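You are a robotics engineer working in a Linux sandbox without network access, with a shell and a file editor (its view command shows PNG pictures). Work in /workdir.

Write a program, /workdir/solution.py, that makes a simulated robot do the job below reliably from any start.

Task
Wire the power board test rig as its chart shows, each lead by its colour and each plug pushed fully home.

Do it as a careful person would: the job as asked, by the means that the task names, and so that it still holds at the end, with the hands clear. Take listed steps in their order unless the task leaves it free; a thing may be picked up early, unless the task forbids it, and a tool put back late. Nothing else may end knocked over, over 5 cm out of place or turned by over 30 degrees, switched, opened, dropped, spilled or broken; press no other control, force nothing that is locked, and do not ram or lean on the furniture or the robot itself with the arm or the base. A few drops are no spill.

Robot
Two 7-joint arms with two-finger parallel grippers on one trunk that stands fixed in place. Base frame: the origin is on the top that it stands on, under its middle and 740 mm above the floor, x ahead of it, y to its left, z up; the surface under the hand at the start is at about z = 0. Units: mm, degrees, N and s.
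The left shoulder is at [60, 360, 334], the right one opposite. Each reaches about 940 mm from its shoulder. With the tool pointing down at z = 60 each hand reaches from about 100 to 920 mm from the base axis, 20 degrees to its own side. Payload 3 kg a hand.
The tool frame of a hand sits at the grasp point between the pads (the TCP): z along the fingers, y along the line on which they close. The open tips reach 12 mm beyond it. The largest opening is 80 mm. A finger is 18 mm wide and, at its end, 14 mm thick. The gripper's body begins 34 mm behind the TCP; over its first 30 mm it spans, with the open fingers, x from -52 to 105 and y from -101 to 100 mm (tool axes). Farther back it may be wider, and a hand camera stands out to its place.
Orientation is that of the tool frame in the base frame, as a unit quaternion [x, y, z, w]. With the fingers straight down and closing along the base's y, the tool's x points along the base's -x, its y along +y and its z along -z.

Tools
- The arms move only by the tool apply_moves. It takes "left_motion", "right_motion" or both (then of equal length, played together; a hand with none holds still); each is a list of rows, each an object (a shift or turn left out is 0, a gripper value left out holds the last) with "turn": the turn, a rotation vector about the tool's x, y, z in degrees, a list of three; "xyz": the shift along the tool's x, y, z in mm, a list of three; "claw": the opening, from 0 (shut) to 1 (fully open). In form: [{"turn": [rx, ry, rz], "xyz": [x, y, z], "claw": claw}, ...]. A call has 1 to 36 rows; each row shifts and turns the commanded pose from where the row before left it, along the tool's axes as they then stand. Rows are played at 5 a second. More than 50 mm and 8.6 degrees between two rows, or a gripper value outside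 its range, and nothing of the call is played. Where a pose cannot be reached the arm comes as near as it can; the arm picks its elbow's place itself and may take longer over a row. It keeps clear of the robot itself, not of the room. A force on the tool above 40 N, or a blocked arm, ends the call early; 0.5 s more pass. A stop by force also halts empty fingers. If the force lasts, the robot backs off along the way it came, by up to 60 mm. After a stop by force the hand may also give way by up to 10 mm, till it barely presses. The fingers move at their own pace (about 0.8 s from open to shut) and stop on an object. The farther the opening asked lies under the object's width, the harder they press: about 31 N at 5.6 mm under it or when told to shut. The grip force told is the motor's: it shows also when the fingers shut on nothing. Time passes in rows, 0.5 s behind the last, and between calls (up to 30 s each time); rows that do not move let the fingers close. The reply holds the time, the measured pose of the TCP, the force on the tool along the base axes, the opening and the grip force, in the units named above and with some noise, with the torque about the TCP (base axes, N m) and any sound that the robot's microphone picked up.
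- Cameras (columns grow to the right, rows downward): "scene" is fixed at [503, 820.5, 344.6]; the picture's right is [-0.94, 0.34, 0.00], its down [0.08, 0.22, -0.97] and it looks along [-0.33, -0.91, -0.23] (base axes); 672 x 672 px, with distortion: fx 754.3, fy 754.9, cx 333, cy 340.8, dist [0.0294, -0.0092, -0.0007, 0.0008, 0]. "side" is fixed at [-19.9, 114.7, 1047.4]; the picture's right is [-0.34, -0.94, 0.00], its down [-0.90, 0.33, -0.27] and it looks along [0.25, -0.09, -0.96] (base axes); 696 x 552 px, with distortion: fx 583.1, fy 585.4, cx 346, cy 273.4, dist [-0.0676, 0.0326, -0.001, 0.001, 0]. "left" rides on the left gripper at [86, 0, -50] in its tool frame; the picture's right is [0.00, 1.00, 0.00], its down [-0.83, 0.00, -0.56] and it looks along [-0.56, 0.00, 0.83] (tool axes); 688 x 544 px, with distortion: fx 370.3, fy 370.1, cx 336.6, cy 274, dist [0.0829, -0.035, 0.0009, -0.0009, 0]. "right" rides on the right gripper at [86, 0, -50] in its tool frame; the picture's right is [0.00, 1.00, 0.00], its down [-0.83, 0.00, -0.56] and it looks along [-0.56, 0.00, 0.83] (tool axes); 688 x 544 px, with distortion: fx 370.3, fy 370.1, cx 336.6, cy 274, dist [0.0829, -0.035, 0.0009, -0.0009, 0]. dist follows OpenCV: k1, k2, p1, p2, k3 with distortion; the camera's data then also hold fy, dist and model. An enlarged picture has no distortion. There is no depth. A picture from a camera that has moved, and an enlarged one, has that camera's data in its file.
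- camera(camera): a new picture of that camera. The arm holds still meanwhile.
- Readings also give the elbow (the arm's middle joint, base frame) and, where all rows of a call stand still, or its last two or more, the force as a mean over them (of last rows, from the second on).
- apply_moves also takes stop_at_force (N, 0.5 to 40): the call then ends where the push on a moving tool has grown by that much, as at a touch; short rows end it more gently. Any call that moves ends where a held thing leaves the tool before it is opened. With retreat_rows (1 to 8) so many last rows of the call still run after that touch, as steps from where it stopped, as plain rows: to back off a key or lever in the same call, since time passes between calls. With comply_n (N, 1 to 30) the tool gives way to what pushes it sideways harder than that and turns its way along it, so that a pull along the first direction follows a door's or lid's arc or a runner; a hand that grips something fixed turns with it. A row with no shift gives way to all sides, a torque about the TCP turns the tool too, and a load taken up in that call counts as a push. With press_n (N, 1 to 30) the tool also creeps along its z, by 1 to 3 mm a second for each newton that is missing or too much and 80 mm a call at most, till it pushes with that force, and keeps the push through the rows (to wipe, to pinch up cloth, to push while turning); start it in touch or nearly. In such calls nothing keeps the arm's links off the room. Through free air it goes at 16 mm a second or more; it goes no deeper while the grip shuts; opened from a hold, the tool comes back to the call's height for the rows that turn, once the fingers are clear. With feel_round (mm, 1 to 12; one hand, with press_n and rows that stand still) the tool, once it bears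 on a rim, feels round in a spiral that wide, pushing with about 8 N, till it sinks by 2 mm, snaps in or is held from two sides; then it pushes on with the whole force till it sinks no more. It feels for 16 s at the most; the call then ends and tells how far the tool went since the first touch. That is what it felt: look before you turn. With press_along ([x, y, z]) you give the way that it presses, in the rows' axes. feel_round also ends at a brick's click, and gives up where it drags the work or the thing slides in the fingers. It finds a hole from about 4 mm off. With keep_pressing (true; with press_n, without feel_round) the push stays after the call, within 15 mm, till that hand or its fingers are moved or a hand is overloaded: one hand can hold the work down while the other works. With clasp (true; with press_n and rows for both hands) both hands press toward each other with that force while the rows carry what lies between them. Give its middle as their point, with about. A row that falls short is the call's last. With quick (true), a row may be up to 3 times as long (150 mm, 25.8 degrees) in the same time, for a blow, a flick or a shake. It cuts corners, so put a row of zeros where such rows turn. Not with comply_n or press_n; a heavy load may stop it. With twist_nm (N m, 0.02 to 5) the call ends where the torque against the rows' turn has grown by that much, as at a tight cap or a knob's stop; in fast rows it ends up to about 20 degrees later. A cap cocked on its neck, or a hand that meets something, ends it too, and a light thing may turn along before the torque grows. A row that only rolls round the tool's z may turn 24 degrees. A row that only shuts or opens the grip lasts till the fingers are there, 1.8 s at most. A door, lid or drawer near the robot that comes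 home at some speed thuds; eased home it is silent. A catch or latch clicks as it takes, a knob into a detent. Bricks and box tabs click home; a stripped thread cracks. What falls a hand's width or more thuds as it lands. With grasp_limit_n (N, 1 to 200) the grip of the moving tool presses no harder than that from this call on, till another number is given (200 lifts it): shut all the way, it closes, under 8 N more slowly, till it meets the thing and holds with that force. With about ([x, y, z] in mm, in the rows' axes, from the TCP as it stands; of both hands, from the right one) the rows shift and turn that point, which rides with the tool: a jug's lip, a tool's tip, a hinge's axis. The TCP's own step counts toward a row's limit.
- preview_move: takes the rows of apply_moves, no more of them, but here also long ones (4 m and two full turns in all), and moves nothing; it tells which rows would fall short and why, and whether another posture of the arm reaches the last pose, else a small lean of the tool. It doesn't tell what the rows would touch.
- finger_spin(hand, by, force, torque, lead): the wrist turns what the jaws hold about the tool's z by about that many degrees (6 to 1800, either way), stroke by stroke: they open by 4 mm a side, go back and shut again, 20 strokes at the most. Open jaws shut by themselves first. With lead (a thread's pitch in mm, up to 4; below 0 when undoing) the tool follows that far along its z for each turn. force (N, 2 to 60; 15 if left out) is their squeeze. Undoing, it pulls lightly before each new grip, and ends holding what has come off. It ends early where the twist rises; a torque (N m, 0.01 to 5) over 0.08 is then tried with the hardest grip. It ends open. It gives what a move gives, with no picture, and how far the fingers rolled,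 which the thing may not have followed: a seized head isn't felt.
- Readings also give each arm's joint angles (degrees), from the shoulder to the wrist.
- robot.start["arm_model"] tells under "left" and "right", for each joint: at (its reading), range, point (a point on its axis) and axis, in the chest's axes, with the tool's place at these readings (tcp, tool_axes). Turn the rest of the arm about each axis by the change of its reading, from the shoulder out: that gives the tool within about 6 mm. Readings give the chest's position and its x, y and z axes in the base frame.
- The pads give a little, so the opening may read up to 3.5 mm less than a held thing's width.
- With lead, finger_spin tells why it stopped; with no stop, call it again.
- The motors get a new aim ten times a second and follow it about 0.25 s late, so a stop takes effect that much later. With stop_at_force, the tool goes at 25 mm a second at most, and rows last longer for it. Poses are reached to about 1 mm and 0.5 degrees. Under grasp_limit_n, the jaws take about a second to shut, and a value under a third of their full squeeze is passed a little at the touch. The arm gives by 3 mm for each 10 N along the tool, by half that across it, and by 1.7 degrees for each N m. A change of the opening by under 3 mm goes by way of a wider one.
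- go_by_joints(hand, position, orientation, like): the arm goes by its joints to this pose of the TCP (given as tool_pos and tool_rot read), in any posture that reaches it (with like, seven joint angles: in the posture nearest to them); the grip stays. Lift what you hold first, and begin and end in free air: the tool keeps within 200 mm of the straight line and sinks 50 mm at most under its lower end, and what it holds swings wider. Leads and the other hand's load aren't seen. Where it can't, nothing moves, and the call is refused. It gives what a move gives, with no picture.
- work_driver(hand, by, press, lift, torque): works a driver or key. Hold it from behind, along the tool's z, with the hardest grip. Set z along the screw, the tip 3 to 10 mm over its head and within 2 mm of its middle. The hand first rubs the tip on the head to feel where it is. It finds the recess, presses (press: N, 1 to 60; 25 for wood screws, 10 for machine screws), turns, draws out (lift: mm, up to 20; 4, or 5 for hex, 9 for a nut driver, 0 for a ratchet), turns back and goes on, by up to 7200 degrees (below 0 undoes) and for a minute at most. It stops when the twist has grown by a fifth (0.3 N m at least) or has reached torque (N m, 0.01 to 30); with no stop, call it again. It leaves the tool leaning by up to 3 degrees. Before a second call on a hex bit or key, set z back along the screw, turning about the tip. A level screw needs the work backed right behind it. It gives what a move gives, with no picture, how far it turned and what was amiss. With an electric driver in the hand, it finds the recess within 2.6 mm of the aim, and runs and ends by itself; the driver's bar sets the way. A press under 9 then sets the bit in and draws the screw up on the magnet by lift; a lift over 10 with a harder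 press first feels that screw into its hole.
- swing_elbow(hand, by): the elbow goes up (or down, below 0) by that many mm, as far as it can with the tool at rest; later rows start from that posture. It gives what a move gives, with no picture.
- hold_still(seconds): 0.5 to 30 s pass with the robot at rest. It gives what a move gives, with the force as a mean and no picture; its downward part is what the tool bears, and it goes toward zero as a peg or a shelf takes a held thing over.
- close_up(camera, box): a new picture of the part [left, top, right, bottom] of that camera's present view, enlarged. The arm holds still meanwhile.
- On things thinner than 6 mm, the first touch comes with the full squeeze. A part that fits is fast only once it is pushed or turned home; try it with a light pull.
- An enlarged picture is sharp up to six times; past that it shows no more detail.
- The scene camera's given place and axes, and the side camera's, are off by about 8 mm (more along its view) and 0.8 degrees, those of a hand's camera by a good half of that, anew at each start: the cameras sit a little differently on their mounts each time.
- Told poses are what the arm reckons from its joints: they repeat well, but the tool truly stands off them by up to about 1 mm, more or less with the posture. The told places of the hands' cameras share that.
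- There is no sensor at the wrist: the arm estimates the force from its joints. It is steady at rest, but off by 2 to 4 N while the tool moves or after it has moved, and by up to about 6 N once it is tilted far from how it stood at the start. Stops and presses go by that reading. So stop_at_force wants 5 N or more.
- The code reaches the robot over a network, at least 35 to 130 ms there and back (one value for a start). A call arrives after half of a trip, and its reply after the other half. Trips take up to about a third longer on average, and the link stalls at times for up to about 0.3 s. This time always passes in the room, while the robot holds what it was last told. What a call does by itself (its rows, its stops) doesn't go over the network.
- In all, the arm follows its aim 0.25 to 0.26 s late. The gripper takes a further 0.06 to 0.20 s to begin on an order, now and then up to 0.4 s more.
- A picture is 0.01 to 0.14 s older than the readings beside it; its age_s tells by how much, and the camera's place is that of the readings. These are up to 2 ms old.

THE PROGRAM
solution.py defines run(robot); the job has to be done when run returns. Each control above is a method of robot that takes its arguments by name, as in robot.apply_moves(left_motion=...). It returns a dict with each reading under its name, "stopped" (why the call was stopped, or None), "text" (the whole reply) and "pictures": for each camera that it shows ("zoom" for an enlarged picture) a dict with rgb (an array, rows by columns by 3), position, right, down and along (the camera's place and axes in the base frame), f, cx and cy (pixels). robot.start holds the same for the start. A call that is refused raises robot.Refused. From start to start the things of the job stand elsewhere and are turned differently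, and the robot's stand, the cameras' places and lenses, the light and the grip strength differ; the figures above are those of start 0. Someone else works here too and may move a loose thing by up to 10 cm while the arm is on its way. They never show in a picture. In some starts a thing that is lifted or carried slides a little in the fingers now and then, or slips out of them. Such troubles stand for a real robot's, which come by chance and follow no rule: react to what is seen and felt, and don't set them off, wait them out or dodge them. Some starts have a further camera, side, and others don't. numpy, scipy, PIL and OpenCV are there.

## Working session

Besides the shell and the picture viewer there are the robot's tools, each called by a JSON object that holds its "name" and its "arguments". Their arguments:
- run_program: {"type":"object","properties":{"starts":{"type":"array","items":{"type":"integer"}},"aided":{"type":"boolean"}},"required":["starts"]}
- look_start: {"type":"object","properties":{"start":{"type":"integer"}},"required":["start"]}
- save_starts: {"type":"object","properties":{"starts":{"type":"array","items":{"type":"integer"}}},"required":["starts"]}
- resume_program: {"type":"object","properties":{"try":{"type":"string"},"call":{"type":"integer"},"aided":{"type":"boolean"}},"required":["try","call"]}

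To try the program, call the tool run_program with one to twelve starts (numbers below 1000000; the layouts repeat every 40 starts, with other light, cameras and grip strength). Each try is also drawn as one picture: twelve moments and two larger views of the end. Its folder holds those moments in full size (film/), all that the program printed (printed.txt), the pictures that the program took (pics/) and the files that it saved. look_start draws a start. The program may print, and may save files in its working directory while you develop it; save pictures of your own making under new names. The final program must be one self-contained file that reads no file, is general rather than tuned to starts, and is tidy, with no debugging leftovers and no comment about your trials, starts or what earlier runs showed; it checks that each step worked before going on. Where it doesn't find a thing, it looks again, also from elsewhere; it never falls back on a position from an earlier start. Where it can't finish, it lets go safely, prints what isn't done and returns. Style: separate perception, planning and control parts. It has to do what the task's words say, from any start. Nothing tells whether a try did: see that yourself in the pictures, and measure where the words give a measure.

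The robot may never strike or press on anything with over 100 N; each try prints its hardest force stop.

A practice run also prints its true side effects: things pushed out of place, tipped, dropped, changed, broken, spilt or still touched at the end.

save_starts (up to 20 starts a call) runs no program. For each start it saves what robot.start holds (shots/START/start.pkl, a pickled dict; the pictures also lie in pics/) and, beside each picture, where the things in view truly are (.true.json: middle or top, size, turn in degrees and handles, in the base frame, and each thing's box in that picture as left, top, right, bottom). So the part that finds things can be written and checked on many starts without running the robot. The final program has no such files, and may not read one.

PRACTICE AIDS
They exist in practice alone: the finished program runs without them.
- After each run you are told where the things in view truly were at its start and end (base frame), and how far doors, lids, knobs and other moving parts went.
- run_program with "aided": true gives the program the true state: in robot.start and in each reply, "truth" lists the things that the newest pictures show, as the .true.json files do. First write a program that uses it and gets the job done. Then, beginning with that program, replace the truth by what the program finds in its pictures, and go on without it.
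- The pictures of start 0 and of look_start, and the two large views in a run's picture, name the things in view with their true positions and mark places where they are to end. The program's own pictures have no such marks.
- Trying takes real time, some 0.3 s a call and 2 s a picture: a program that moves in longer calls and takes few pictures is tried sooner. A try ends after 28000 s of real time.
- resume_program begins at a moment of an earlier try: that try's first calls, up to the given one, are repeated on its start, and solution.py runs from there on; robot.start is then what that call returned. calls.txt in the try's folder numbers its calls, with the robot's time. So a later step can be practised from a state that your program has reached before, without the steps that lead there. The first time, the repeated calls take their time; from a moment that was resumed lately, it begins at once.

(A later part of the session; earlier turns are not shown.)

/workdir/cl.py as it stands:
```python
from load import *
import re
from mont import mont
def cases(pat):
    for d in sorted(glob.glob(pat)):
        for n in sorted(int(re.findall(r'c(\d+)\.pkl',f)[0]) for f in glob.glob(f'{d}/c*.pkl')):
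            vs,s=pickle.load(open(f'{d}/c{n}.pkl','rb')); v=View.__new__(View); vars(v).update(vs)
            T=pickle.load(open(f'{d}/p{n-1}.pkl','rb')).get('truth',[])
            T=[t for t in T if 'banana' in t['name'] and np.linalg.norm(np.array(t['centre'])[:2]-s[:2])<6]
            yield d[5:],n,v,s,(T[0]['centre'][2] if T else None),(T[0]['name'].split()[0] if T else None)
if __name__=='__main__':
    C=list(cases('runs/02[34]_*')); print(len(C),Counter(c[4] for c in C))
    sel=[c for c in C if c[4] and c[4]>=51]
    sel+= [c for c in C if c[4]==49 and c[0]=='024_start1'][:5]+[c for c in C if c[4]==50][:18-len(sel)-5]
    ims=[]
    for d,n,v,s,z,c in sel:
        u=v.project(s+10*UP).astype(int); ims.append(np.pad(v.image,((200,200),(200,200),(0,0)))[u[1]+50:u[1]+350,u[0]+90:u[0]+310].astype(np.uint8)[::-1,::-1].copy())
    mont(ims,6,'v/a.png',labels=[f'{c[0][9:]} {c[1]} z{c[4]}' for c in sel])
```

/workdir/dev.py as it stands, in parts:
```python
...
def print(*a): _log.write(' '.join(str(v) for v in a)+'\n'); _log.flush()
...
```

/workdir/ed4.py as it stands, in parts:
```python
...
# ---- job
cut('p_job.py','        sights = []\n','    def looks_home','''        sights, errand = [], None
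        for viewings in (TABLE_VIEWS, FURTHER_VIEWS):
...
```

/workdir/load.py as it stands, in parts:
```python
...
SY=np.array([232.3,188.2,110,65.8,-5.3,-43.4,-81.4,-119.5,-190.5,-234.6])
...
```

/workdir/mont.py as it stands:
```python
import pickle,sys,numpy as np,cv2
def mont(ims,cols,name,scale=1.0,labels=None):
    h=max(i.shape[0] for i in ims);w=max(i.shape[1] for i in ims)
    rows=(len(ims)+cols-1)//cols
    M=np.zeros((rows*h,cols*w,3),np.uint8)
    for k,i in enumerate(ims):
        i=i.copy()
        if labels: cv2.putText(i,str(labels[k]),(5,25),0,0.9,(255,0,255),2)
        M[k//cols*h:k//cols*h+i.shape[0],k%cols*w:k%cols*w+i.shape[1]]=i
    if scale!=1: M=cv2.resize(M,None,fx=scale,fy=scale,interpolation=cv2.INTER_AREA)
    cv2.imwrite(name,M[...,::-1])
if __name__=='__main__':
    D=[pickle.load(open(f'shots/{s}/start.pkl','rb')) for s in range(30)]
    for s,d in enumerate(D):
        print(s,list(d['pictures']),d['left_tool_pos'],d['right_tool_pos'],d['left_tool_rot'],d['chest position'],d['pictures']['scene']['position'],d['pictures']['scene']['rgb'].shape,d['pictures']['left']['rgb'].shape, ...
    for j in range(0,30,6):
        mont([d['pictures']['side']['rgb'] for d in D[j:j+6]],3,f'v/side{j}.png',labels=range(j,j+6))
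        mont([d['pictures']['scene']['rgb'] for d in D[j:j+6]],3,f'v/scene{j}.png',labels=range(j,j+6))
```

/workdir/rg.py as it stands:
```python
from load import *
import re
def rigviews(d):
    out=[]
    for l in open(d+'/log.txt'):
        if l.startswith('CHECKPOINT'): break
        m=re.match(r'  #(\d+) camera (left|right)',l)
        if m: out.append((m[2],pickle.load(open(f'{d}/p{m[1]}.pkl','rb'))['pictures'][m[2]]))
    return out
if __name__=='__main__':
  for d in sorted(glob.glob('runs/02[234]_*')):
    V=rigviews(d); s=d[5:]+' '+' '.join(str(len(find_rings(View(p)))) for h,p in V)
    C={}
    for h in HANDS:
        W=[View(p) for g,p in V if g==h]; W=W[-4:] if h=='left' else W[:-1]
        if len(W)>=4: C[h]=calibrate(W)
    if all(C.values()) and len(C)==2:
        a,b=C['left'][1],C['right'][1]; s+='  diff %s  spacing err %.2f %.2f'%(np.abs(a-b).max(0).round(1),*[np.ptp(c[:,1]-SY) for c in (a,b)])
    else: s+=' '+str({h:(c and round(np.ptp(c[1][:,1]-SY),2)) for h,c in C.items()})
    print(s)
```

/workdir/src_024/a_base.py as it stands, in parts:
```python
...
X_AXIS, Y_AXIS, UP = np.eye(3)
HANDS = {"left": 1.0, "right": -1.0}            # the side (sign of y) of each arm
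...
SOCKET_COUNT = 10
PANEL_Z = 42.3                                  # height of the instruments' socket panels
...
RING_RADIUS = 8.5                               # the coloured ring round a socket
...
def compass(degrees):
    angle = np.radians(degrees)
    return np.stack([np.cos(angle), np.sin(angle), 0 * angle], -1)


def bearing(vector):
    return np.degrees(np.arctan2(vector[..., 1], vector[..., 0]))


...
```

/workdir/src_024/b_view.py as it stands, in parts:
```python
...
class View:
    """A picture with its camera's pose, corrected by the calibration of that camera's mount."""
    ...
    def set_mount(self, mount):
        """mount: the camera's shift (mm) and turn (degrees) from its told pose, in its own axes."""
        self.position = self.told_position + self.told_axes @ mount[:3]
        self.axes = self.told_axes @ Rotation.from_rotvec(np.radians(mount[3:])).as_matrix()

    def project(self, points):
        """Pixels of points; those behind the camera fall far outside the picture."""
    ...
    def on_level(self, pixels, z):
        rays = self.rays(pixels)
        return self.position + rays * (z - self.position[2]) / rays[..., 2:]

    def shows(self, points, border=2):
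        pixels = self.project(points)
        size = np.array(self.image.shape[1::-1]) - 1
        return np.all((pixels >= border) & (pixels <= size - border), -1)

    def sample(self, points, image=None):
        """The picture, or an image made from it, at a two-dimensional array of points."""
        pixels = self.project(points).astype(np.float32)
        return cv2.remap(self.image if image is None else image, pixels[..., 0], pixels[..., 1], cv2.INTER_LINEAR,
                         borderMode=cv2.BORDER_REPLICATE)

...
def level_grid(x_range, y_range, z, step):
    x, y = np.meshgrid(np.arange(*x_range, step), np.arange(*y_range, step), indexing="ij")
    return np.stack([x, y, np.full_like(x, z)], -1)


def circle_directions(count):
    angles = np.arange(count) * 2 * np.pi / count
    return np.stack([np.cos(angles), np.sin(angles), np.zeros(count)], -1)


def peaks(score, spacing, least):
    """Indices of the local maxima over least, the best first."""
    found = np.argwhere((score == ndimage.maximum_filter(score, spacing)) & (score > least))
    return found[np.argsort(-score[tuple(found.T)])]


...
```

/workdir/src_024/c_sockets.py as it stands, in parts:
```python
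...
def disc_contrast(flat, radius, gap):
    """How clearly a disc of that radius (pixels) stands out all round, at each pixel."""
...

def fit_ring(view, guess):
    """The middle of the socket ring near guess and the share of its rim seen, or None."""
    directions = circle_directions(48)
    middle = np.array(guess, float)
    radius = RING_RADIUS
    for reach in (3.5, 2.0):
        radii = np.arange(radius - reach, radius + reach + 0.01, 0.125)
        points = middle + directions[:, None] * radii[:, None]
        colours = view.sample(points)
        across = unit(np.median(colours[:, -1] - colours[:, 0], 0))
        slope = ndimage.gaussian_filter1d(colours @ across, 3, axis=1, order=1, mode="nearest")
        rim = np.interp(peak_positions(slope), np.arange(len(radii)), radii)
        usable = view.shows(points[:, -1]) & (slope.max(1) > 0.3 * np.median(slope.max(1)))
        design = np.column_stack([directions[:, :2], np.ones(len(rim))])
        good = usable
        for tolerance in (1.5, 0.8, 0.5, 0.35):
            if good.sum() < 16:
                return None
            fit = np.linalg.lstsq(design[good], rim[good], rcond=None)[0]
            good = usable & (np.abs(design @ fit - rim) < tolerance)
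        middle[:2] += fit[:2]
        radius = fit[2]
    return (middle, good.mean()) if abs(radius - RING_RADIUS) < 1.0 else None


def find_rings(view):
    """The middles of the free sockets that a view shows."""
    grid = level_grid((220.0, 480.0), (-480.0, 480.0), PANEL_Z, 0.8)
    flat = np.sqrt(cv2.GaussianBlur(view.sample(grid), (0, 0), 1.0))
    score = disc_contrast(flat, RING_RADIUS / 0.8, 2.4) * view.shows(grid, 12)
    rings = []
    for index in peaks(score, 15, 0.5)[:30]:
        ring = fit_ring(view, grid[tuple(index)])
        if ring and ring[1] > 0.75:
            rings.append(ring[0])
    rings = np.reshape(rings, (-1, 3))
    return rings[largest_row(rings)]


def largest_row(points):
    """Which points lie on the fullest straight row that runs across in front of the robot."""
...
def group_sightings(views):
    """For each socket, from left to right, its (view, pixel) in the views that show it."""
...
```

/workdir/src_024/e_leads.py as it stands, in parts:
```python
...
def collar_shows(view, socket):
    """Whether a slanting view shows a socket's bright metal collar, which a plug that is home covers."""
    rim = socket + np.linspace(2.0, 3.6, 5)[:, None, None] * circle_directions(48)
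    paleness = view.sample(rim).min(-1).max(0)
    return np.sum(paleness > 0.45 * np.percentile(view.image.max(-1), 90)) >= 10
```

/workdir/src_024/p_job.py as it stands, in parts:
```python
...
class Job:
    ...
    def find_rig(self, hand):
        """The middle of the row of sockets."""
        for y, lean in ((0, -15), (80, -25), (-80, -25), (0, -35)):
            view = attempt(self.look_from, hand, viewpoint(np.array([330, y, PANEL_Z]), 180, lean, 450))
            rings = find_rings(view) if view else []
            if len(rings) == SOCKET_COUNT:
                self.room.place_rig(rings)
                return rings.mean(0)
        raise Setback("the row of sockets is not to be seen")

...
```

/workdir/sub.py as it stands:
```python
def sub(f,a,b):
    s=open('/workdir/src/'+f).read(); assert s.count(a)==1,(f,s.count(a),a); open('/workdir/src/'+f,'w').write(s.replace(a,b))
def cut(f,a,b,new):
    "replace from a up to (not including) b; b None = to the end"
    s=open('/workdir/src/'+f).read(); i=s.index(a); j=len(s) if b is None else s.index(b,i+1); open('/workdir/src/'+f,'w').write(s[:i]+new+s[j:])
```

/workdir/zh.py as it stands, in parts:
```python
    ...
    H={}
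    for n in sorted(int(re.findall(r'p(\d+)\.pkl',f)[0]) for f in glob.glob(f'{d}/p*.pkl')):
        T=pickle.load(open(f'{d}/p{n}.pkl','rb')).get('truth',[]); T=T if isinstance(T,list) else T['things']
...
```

```bash
cd /workdir && cat sub.py && cat > ed7.py <<'E'
from sub import *
f='src/c_sockets.py'
cut(f,'def fit_ring(','def find_rings(','''def fit_ring(view, guess):
    """The point near guess round which a ring's rim is the same all the way; and how nearly so, from 0 to 1."""
    directions, radii = circle_directions(36), np.arange(RING_RADIUS - 3, RING_RADIUS + 3.1, 0.5)
    middle = np.array(guess, float)
    for _ in range(6):
        colours = view.sample(middle + directions[:, None] * radii[:, None])
        profile = np.median(colours, 0)
        slope, unlike = np.gradient(profile, radii, axis=0), np.mean((colours - profile) ** 2, (1, 2))
        weights = 1 / np.hypot(1, unlike / (2 * np.median(unlike) + 1e-6))
        outward = -np.sum((colours - profile) * slope, (1, 2)) / (np.sum(slope ** 2) + 1e-6)
        middle[:2] += np.linalg.lstsq(directions[:, :2] * weights[:, None], outward * weights, rcond=None)[0].clip(-2, 2)
    contrast = np.var(profile, 0).mean()
    return middle, contrast / (contrast + unlike.mean() + 1e-6)


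''')
sub(f,'''    rings = []
    for index in peaks(score, 15, 0.5)[:30]:
        ring = fit_ring(view, grid[tuple(index)])
        if ring and ring[1] > 0.75:
            rings.append(ring[0])
    rings = np.reshape(rings, (-1, 3))
''','''    fits = [fit_ring(view, grid[tuple(index)]) for index in peaks(score, 15, 0.35)[:30]]
    rings = np.reshape([middle for middle, roundness in fits if roundness > 0.55], (-1, 3))
''')
E
cp -r src src_035; python3 ed7.py
cat > t10.py <<'E'
from rg import *
G=[];B=[]
for d in sorted(glob.glob('runs/02[34]_*')):
    V=rigviews(d); s=d[5:]; lo=[];hi=[]
    for h,p in V[:-1]:
        view=View(p)
        grid = level_grid((220.0, 480.0), (-480.0, 480.0), PANEL_Z, 0.8)
        flat = np.sqrt(cv2.GaussianBlur(view.sample(grid), (0, 0), 1.0))
        score = disc_contrast(flat, RING_RADIUS / 0.8, 2.4) * view.shows(grid, 12)
        P=peaks(score, 15, 0.3)[:30]
        F=[fit_ring(view, grid[tuple(i)]) for i in P]
        R=np.array([f[0] for f in F]); q=np.array([f[1] for f in F]); sc=score[tuple(P.T)]
        m=largest_row(R)
        lo.append((q[m].min(),sc[m].min())); 
        if (~m).any(): hi.append((q[~m].max(),sc[~m].max()))
        s+=' %d'%m.sum()
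    print(s,'worst in row',np.min(lo,0),'best outside',np.max(hi,0) if hi else '')
E
python3 t10.py
```

```text
def sub(f,a,b):
    s=open('/workdir/src/'+f).read(); assert s.count(a)==1,(f,s.count(a),a); open('/workdir/src/'+f,'w').write(s.replace(a,b))
def cut(f,a,b,new):
    "replace from a up to (not including) b; b None = to the end"
    s=open('/workdir/src/'+f).read(); i=s.index(a); j=len(s) if b is None else s.index(b,i+1); open('/workdir/src/'+f,'w').write(s[:i]+new+s[j:])Traceback (most recent call last):
  File "/workdir/ed7.py", line 3, in <module>
    cut(f,'def fit_ring(','def find_rings(','''def fit_ring(view, guess):
    ~~~^^^^^^^^^^^^^^^^^^^^^^^^^^^^^^^^^^^^^^^^^^^^^^^^^^^^^^^^^^^^^^^^^^
        """The point near guess round which a ring's rim is the same all the way; and how nearly so, from 0 to 1."""
        ^^^^^^^^^^^^^^^^^^^^^^^^^^^^^^^^^^^^^^^^^^^^^^^^^^^^^^^^^^^^^^^^^^^^^^^^^^^^^^^^^^^^^^^^^^^^^^^^^^^^^^^^^^^^
    ...<12 lines>...
    
    
    ''')
    ^^^^
  File "/workdir/sub.py", line 5, in cut
    s=open('/workdir/src/'+f).read(); i=s.index(a); j=len(s) if b is None else s.index(b,i+1); open('/workdir/src/'+f,'w').write(s[:i]+new+s[j:])
      ~~~~^^^^^^^^^^^^^^^^^^^
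FileNotFoundError: [Errno 2] No such file or directory: '/workdir/src/src/c_sockets.py'
Traceback (most recent call last):
  File "/workdir/t10.py", line 12, in <module>
    R=np.array([f[0] for f in F]); q=np.array([f[1] for f in F]); sc=score[tuple(P.T)]
                ~^^^
TypeError: 'NoneType' object is not subscriptable
```

```bash
cd /workdir && sed -i "s#src/c_sockets#c_sockets#" ed7.py && python3 ed7.py && python3 t10.py
```

```text
023_start0 11 10 11 9 11 10 10 9 11 worst in row [0.06 1.05] best outside [0.59 3.58]
023_start1 13 10 10 9 worst in row [0.4  1.51] best outside [0.59 3.39]
023_start10 16 10 11 10 worst in row [0.06 1.04] best outside [0.59 2.99]
023_start12 11 11 10 10 11 11 10 10 10 worst in row [0.04 0.87] best outside [0.58 3.6 ]
023_start2 11 11 11 10 worst in row [0.07 0.68] best outside [0.6  3.23]
023_start3 12 11 10 9 11 10 10 9 11 worst in row [0.04 1.22] best outside [0.59 3.52]
023_start4 16 11 10 9 worst in row [0.08 0.93] best outside [0.58 2.87]
023_start5 10 10 11 11 13 10 13 worst in row [0.04 0.88] best outside [0.58 3.32]
023_start7 12 11 10 9 11 11 11 9 11 worst in row [0.04 1.07] best outside [0.59 3.72]
023_start8 12 11 11 10 11 10 10 9 11 worst in row [0.01 1.1 ] best outside [0.61 3.19]
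024_start1 15 10 10 9 11 10 10 10 10 worst in row [0.03 1.32] best outside [0.58 3.47]
024_start10 15 9 10 10 12 10 11 9 11 worst in row [0.04 0.98] best outside [0.61 2.97]
024_start11 11 11 10 10 10 10 10 10 12 worst in row [0.02 1.19] best outside [0.59 3.29]
024_start15 14 10 12 9 11 10 11 12 11 worst in row [0.07 0.96] best outside [0.68 3.64]
024_start19 13 16 11 worst in row [0.08 1.  ] best outside [0.46 2.88]
024_start2 11 10 10 10 11 9 12 10 12 worst in row [0.03 0.72] best outside [0.6  3.27]
024_start20 12 11 10 9 11 9 11 10 11 worst in row [0.03 1.26] best outside [0.6  3.79]
024_start27 14 9 10 11 11 10 10 10 11 worst in row [0.07 1.57] best outside [1.  5.5]
024_start4 16 11 11 9 11 11 10 10 11 worst in row [0.06 0.76] best outside [0.62 3.19]
024_start5 10 13 12 worst in row [0.08 1.33] best outside [0.76 2.31]
```

```bash
cd /workdir && cat > t10.py <<'E'
from rg import *
for d in sorted(glob.glob('runs/024_*')):
    V=rigviews(d); s=d[5:]; lo=[];hi=[]
    for h,p in V[:4]:
        view=View(p)
        grid = level_grid((220.0, 480.0), (-480.0, 480.0), PANEL_Z, 0.8)
        flat = np.sqrt(cv2.GaussianBlur(view.sample(grid), (0, 0), 1.0))
        score = disc_contrast(flat, RING_RADIUS / 0.8, 2.4) * view.shows(grid, 12)
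        P=peaks(score, 15, 0.3)[:30]
        F=[fit_ring(view, grid[tuple(i)]) for i in P]
        R=np.array([f[0] for f in F]); q=np.array([f[1] for f in F]); sc=score[tuple(P.T)]
        o=np.argsort(-q)
        s+=' | '+' '.join('%.2f'%v for v in q[o][8:12])
    print(s)
E
python3 t10.py; python3 rg.py
```

```text
024_start1 | 0.99 0.98 0.45 0.42 | 0.97 0.96 0.56 0.47 | 0.98 0.95 0.47 0.45 | 0.97 0.54 0.46 0.41
024_start10 | 0.99 0.97 0.44 0.41 | 0.94 0.58 0.44 0.43 | 0.99 0.98 0.58 0.50 | 0.96 0.51 0.42 0.42
024_start11 | 0.98 0.98 0.44 0.43 | 0.98 0.97 0.46 0.40 | 0.97 0.93 0.47 0.47 | 0.98 0.54 0.46 0.42
024_start15 | 0.99 0.99 0.52 0.42 | 0.98 0.82 0.52 0.45 | 0.99 0.97 0.59 0.51 | 0.99 0.50 0.46 0.45
024_start19 | 0.98 0.97 0.40 0.39 | 0.98 0.97 0.45 0.45 | 0.96 0.95 0.46 0.46 | 0.96 0.93 0.52 0.52
024_start2 | 0.99 0.99 0.60 0.52 | 0.98 0.57 0.55 0.46 | 0.99 0.97 0.57 0.48 | 0.99 0.98 0.47 0.43
024_start20 | 0.98 0.98 0.47 0.44 | 0.97 0.96 0.54 0.42 | 0.97 0.96 0.56 0.48 | 0.98 0.53 0.45 0.44
024_start27 | 0.99 0.99 0.43 0.42 | 0.98 0.53 0.44 0.43 | 0.98 0.97 0.58 0.50 | 0.98 0.58 0.50 0.50
024_start4 | 0.99 0.99 0.45 0.41 | 1.00 0.98 0.55 0.46 | 0.99 0.97 0.59 0.52 | 0.99 0.50 0.46 0.46
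024_start5 | 0.98 0.91 0.55 0.39 | 0.98 0.96 0.47 0.46 | 0.97 0.96 0.76 0.50 | 0.93 0.73 0.56 0.53
022_start6  {}
023_start0 10 9 10 9 10 9 10 9 10 10  diff [5.9 1.  0.3]  spacing err 0.15 2.03
023_start1 10 10 10 9 10 {'left': np.float64(1.16)}
023_start10 10 9 10 9 10 {'left': np.float64(0.32)}
023_start12 10 9 10 10 10 10 10 9 10 10  diff [1.4 0.7 0.3]  spacing err 0.66 0.64
023_start2 10 9 10 10 10 {'left': np.float64(1.43)}
023_start3 10 10 10 9 10 10 10 9 10 10  diff [4.1 1.  1. ]  spacing err 0.44 0.67
023_start4 10 10 10 9 10 {'left': np.float64(2.27)}
023_start5 10 10 10 10 10 10 10 10 {'left': np.float64(1.49)}
023_start7 10 10 10 9 10 10 10 9 10 10  diff [2.1 0.7 0.5]  spacing err 0.46 0.45
023_start8 10 10 10 9 10 9 10 9 10 10  diff [1.5 2.  0.4]  spacing err 1.11 0.34
024_start1 10 10 10 9 10 10 10 10 10 10  diff [1.9 1.8 0.6]  spacing err 0.23 0.30
024_start10 10 9 10 9 10 9 10 9 10 10  diff [3.3 1.4 1.8]  spacing err 0.55 1.58
024_start11 10 10 10 9 10 10 10 9 10 10  diff [2.  0.4 0.5]  spacing err 0.98 0.44
024_start15 10 10 10 9 10 9 10 9 10 10  diff [2.4 1.1 0.8]  spacing err 0.38 1.25
024_start19 10 10 10 10 {'left': np.float64(4.47)}
024_start2 10 9 10 10 10 9 10 9 10 10  diff [2.4 1.6 0.9]  spacing err 1.89 0.86
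024_start20 10 10 10 9 10 9 10 9 10 10  diff [0.9 1.3 0.4]  spacing err 0.76 0.39
024_start27 10 9 10 9 10 10 10 10 10 10  diff [4.3 0.9 0.9]  spacing err 0.58 1.40
024_start4 10 10 10 9 10 10 10 9 10 10  diff [1.8 0.9 1.3]  spacing err 0.51 0.90
024_start5 10 10 10 10 {'left': np.float64(4.01)}
```

```bash
cd /workdir && sed -i 's/roundness > 0.55/roundness > 0.8/' src/c_sockets.py && cat > t11.py <<'E'
from rg import *
import os
def seated_truth(d):
    out={}
    for f in sorted(glob.glob(f'{d}/p*.pkl'),key=lambda s:int(re.findall(r'p(\d+)\.pkl',s)[0]))[::-1][:40:3]:
        for t in pickle.load(open(f,'rb')).get('truth',[]):
            if 'banana' in t['name'] and 48<=t['centre'][2]<=50 and t['centre'][0]>295: out[round(t['centre'][1])]=t['centre']
    return np.array(list(out.values()))
if not os.path.exists('v/cal.pkl'):
    D=[]
    for d in sorted(glob.glob('runs/02[34]_*')):
        V=rigviews(d); T=seated_truth(d)
        if len(T)<2: continue
        for h in HANDS:
            W=[View(p) for g,p in V if g==h]; W=W[-4:] if h=='left' else W[:-1]
            if len(W)>=4:
                S=group_sightings(W)
                for v in W: v.image=None
                D.append((d[5:],h,W,S,T))
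    pickle.dump([(d,h,[vars(v) for v in W],[[(W.index(v),p) for v,p in s] for s in S],T) for d,h,W,S,T in D],open('v/cal.pkl','wb'))
D=pickle.load(open('v/cal.pkl','rb'))
def cal(W,S,ws,wa,wz,fs):
    def misfit(u):
        mount,so=u[:6],u[6:].reshape(-1,3)
        for v in W: v.set_mount(mount)
        e=[W[i].project(s)-p for s,seen in zip(so,S) for i,p in seen]
        return np.concatenate([*e,(so[:,2]-PANEL_Z)*wz,mount[:3]*ws,mount[3:]*wa])
    for v in W: v.set_mount(np.zeros(6))
    g=[np.mean([W[i].on_level(p,PANEL_Z) for i,p in seen],0) for seen in S]
    f=least_squares(misfit,np.concatenate([np.zeros(6),*g]),loss='soft_l1' if fs else 'linear',f_scale=fs or 1)
    return f.x[:6],f.x[6:].reshape(-1,3),np.median(np.abs(f.fun))
for par in [(0.02,0.02,0.3,0.4),(0.2,2,0.3,0),(0.2,2,2,0),(0.5,5,2,0),(0.3,8,2,0),(1,10,2,0)]:
    E=[];M=[];R=[]
    for d,h,Wv,S,T in D:
        if len(S)!=10: continue
        W=[]
        for x in Wv: v=View.__new__(View); vars(v).update(x); W.append(v)
        m,s,r=cal(W,S,*par); k=np.abs(s[:,1][:,None]-T[:,1]).argmin(0)
        E.append([*(s[k]-T)[:,:2].mean(0),np.abs((s[k]-T)[:,1]).max(),np.ptp(s[:,1]-SY),s[:,2].mean()]); M.append(m); R.append(r)
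    E=np.array(E); print(par,len(E),'mean',E.mean(0),'sd',E.std(0),'max',np.abs(E).max(0)[:4],'mount sd',np.std(M,0),'res %.2f'%max(R))
E
time python3 t11.py
```

```text
(0.02, 0.02, 0.3, 0.4) 26 mean [-0.15  0.05  2.21  0.74 42.34] sd [0.88 0.9  4.56 0.48 0.31] max [ 2.34  3.06 18.37  2.03] mount sd [2.63 2.25 4.62 0.3  0.39 0.42] res 0.11
(0.2, 2, 0.3, 0) 26 mean [-0.23  0.01  3.22  2.82 42.35] sd [0.87 0.89 4.44 2.44 0.3 ] max [ 2.31  3.09 18.37  9.97] mount sd [2.47 2.16 1.62 0.24 0.32 0.1 ] res 0.15
(0.2, 2, 2, 0) 26 mean [-0.23 -0.01  3.24  2.85 42.3 ] sd [0.87 0.89 4.44 2.38 0.01] max [ 2.31  3.09 18.37 10.07] mount sd [2.47 2.18 1.63 0.24 0.32 0.1 ] res 0.17
(0.5, 5, 2, 0) 26 mean [-0.25 -0.03  3.81  3.94 42.3 ] sd [0.89 0.91 4.47 3.42 0.01] max [ 2.33  3.03 18.36 14.98] mount sd [2.44 2.18 0.36 0.19 0.22 0.02] res 0.19
(0.3, 8, 2, 0) 26 mean [-0.27 -0.03  3.71  3.51 42.3 ] sd [0.91 0.94 4.43 2.91 0.01] max [ 2.46  2.99 18.35 13.  ] mount sd [3.35 3.11 0.9  0.07 0.09 0.01] res 0.19
(1, 10, 2, 0) 26 mean [-0.23 -0.04  4.05  4.18 42.31] sd [0.89 0.97 4.46 3.64 0.02] max [ 2.18  3.02 18.37 16.01] mount sd [2.4  2.12 0.09 0.17 0.18 0.01] res 0.21
real	0m44.334s
user	0m39.800s
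sys	0m4.556s
```

```bash
cd /workdir && python3 - <<'E'
from sub import *
sub('p_job.py','if len(rings) == SOCKET_COUNT:','if len(rings) >= SOCKET_COUNT - 2:')
E
python3 cl.py
```

```text
149 Counter({49.0: 109, 50.0: 20, None: 13, 52.0: 5, 51.0: 2})
```

View /workdir/v/a.png

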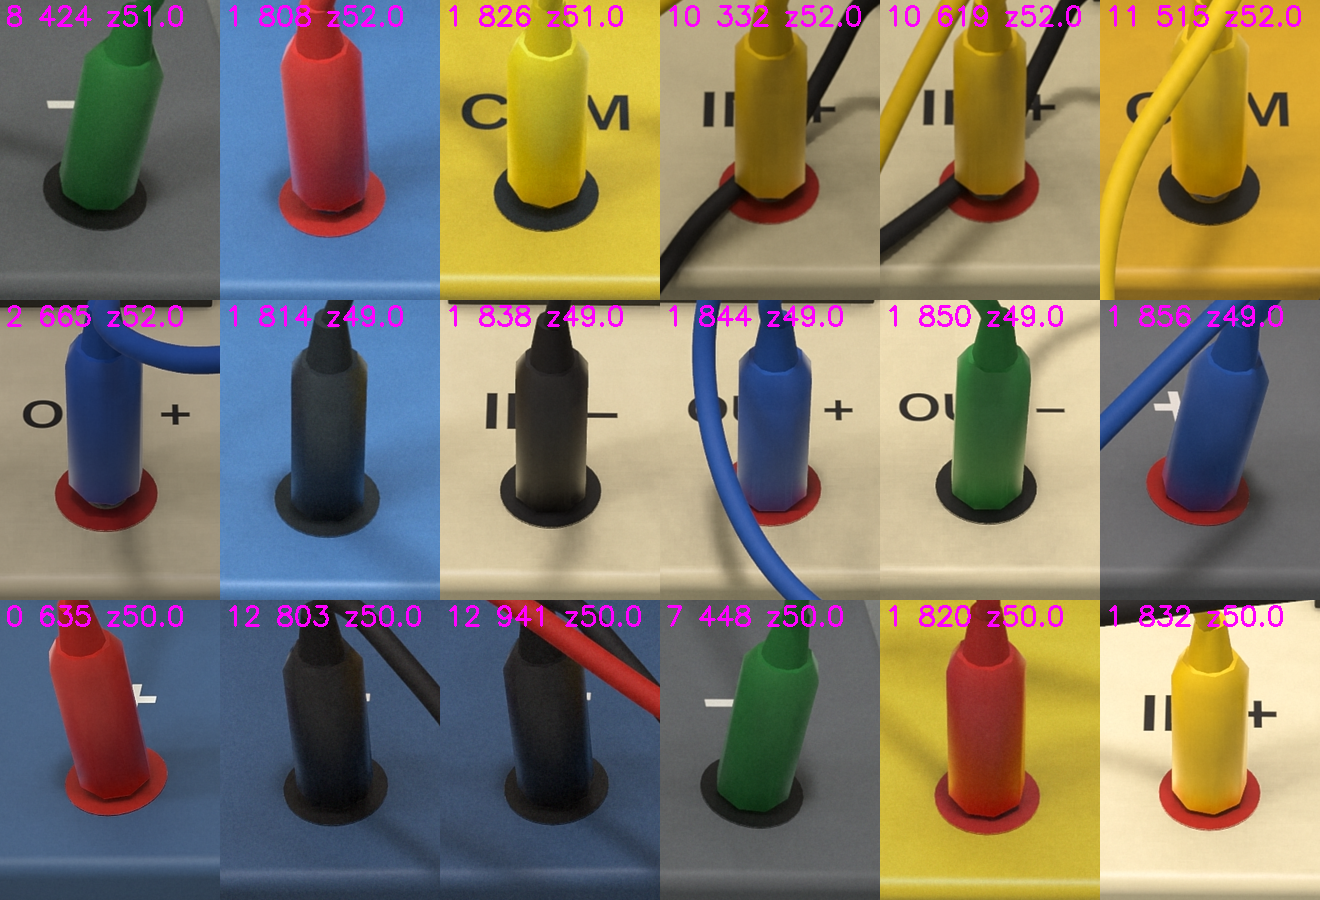

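```bash
cd /workdir && cat > t12.py <<'E'
from cl import *
import os
if not os.path.exists('v/cases.pkl'):
    C=[(d,n,vars(v),s,z,c) for d,n,v,s,z,c in cases('runs/02[34]_*')]
    for c in C: c[2]['image']=c[2]['image'].astype(np.uint8)
    pickle.dump(C,open('v/cases.pkl','wb'))
def all_cases():
    for d,n,vs,s,z,c in pickle.load(open('v/cases.pkl','rb')):
        v=View.__new__(View); vars(v).update(vs); v.image=v.image.astype(np.float32); yield d,n,v,s,z,c
def edge(view,img,points,across):
    step=np.linalg.norm(view.sample(points+across,img)-view.sample(points-across,img),axis=-1)
    return np.tanh(step/0.35).mean(-1)
def measure(view,socket):
    img=np.log(cv2.GaussianBlur(view.image,(0,0),1.0)+12)
    near=bearing(view.position-socket)
    rim=compass(near+np.linspace(-120,120,40))
    shifts=level_grid((-4,4.1),(-4,4.1),0,0.2).reshape(-1,3)
    sc=edge(view,img,socket+shifts[:,None]+RING_RADIUS*rim,0.35*rim)
    mid=socket+shifts[sc.argmax()]
    dz=np.arange(-2,7,0.2)[:,None,None]*UP
    foot=edge(view,img,mid+dz+5.3*compass(near+np.linspace(-65,65,20)),0.5*UP)
    top=edge(view,img,mid+dz+26*UP+5.3*compass(near+np.r_[np.linspace(105,140,10),-np.linspace(105,140,10)]),0.5*UP)
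    return mid,sc.max(),foot,top
if __name__=='__main__':
    rows={}
    for d,n,v,s,z,c in all_cases():
        mid,q,foot,top=measure(v,s)
        rows.setdefault(z,[]).append((foot,top,q,mid-s))
    import matplotlib; matplotlib.use('Agg'); import matplotlib.pyplot as P
    f,A=P.subplots(2,4,figsize=(16,7)); x=np.arange(-2,7,0.2)
    for k,z in enumerate([49,50,51,52]):
        for r in rows[z]: A[0,k].plot(x,r[0],lw=.6); A[1,k].plot(x,r[1],lw=.6)
        print(z,min(r[2] for r in rows[z]),np.abs([r[3] for r in rows[z]]).max(0))
    P.tight_layout(); P.savefig('v/a.png',dpi=90)
E
python3 t12.py
```

```text
Traceback (most recent call last):
  File "/workdir/t12.py", line 29, in <module>
    import matplotlib; matplotlib.use('Agg'); import matplotlib.pyplot as P
    ^^^^^^^^^^^^^^^^^
ModuleNotFoundError: No module named 'matplotlib'
```

View /workdir/v/a.png

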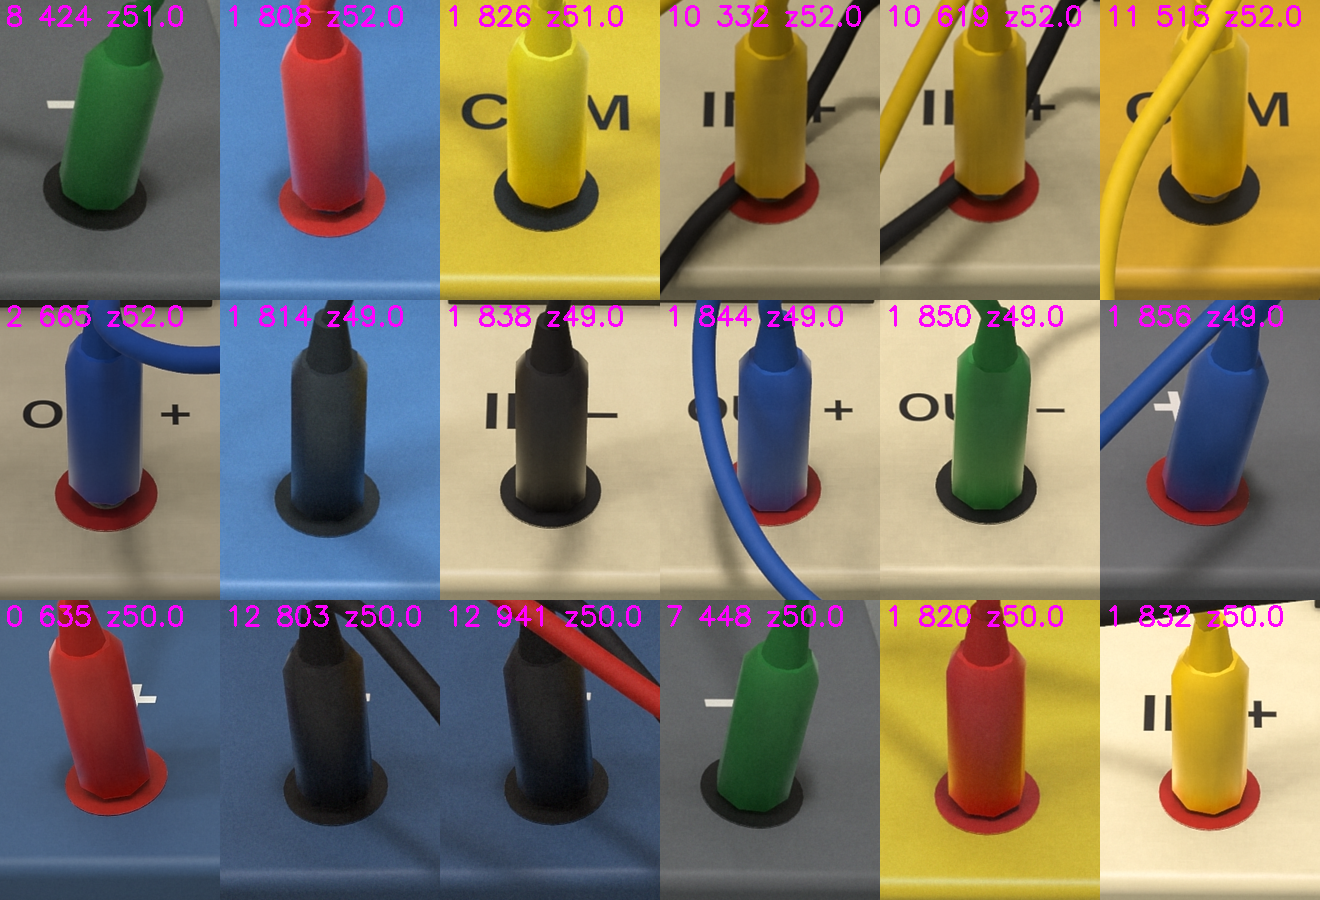

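```bash
cd /workdir && python3 - <<'E'
s=open('t12.py').read()
i=s.index('    import matplotlib')
s=s[:i]+'''    x=np.arange(-2,7,0.2); M=np.full((520,1440,3),255,np.uint8); rng=np.random.default_rng(0)
    for k,z in enumerate([49,50,51,52]):
        for j in (0,1):
            for g in range(-2,7): cv2.line(M,(k*360+(g+2)*38,j*260),(k*360+(g+2)*38,j*260+250),(0,0,0) if g==0 else (210,210,210))
            for r in rows[z]: cv2.polylines(M,[np.c_[k*360+(x+2)*38,j*260+250-r[j]*245].astype(np.int32)],False,rng.integers(0,200,3).tolist(),1,cv2.LINE_AA)
        print(z,min(r[2] for r in rows[z]),np.abs([r[3] for r in rows[z]]).max(0))
    cv2.imwrite('v/a.png',M)
'''
open('t12.py','w').write(s)
E
python3 t12.py
```

```text
49 0.7134504 [3.2 1.6 0. ]
50 0.9788334 [3. 1. 0.]
51 0.9949266 [0.2 0.6 0. ]
52 0.91815007 [1.4 0.4 0. ]
```

View /workdir/v/a.png

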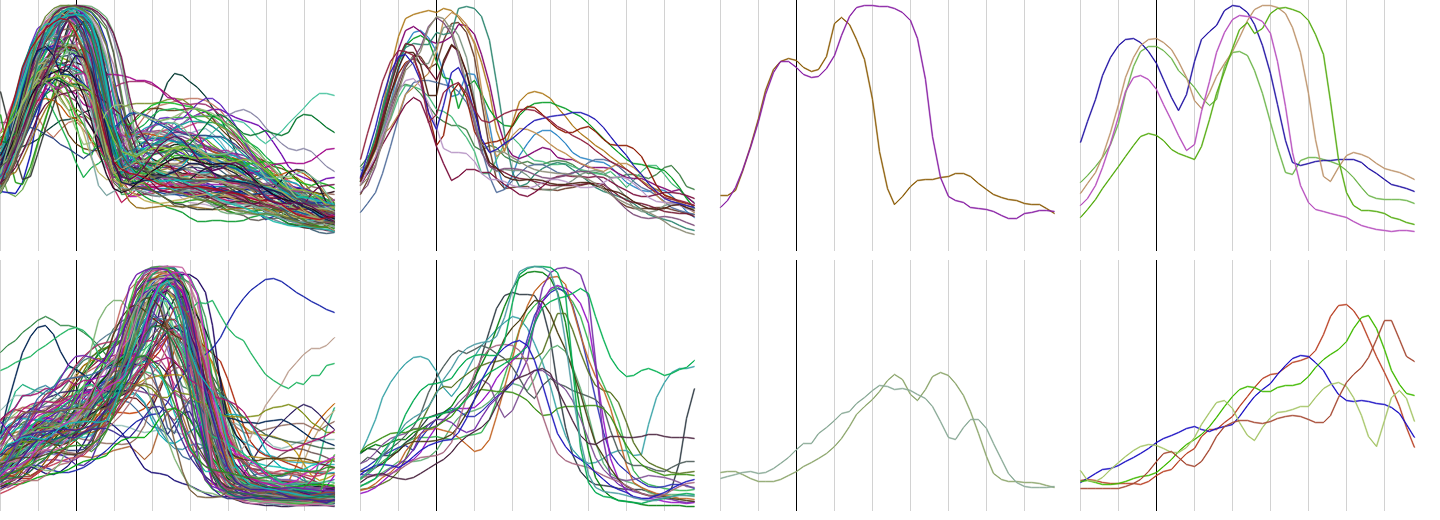

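```bash
cd /workdir && cat > t13.py <<'E'
from t12 import *
def gap(view,socket):
    image=np.log(cv2.GaussianBlur(view.image,(0,0),1.0)+12)
    def edge(points,across):
        step=np.linalg.norm(view.sample(points+across,image)-view.sample(points-across,image),axis=-1)
        return np.tanh(step/0.5).mean(-1)
    def rim(a,b): return compass(bearing(view.position-socket)+np.outer((1,-1),np.linspace(a,b,15)).ravel())
    places=socket+level_grid((-5,5.1),(-5,5.1),0,0.2).reshape(-1,1,3)
    r=edge(places+RING_RADIUS*rim(4,120),0.35*rim(4,120))
    middle=places[r.argmax()]
    gaps=np.arange(-0.6,7,0.2)
    feet=middle+gaps[:,None,None]*UP
    foot=edge(feet+5.3*rim(2,65),0.5*UP); top=edge(feet+28.4*UP+5.3*rim(105,140),0.5*UP)
    sides=edge(middle[None]+np.linspace(10,26,15).repeat(2)[:,None]*UP+5.3*np.tile(rim(90,90)[[0,-1]],(15,1)),np.tile(rim(90,90)[[0,-1]],(15,1)))
    sc=foot+0.7*top; k=sc.argmax()
    return gaps[k],sc[k],float(sides[0]),r.max(),foot[k],top[k]
R={}
for d,n,v,s,z,c in all_cases():
    g=gap(v,s); R.setdefault(z,[]).append(g)
    if z is None or z>=51 or g[0]>0.7 or g[1]<0.8 or g[2]<0.45: print(d,n,z,c,np.round(g,2),collar_shows(v,s))
for z in (49,50): print(z,sorted(Counter(np.round(np.array(R[z])[:,0],1).tolist()).items()))
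E
python3 t13.py
```

```text
023_start0 457 None None [2.4  0.62 0.06 0.95 0.61 0.02] True
023_start0 647 49.0 red [1.   0.78 0.92 0.72 0.47 0.44] False
023_start12 687 None None [2.2  0.64 0.09 0.92 0.61 0.05] True
023_start12 744 None None [5.6  0.57 0.23 0.92 0.52 0.07] True
023_start12 790 None None [2.2  0.67 0.2  0.95 0.63 0.07] True
023_start12 891 None None [2.4  0.66 0.21 0.95 0.62 0.06] True
023_start7 412 49.0 yellow [-0.2   0.71  0.87  0.89  0.64  0.11] False
023_start8 424 51.0 green [1.2  1.2  0.94 0.97 0.89 0.44] False
024_start1 808 52.0 red [2.4  1.2  0.98 0.96 0.69 0.73] False
024_start1 820 50.0 red [0.8  1.38 0.99 0.93 0.82 0.8 ] False
024_start1 826 51.0 yellow [2.2  1.18 0.88 0.99 0.98 0.28] False
024_start10 332 52.0 yellow [2.4  1.28 0.86 0.9  0.98 0.44] False
024_start10 619 52.0 yellow [2.6  1.3  0.85 0.9  0.97 0.47] False
024_start10 637 50.0 green [0.8  1.6  0.98 1.   0.97 0.9 ] False
024_start10 649 None None [1.6  0.81 0.04 0.72 0.78 0.05] True
024_start11 515 52.0 yellow [3.8  1.17 0.82 0.99 0.93 0.34] False
024_start15 635 None None [2.6  0.62 0.08 0.95 0.6  0.02] True
024_start15 802 50.0 black [-0.6   0.76  0.91  0.96  0.49  0.39] False
024_start15 814 49.0 yellow [2.4  1.2  0.85 0.76 0.61 0.84] False
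024_start15 826 None None [2.   0.66 0.3  0.99 0.66 0.01] True
024_start15 896 None None [2.6  0.62 0.08 0.95 0.61 0.02] True
024_start2 665 52.0 blue [2.8  1.2  0.99 0.99 0.85 0.5 ] False
024_start20 466 None None [2.2  0.66 0.19 0.96 0.63 0.05] True
024_start20 485 None None [2.2  0.76 0.13 0.74 0.73 0.04] False
024_start20 564 None None [-0.6   0.66  0.15  0.7   0.51  0.2 ] True
024_start4 827 None None [2.8  0.66 0.24 0.86 0.65 0.01] True
49 [(-0.6, 13), (-0.4, 20), (-0.2, 31), (0.0, 31), (0.2, 12), (1.0, 1), (2.4, 1)]
50 [(-0.6, 4), (-0.4, 2), (-0.2, 1), (0.0, 2), (0.2, 1), (0.4, 4), (0.6, 4), (0.8, 2)]
```

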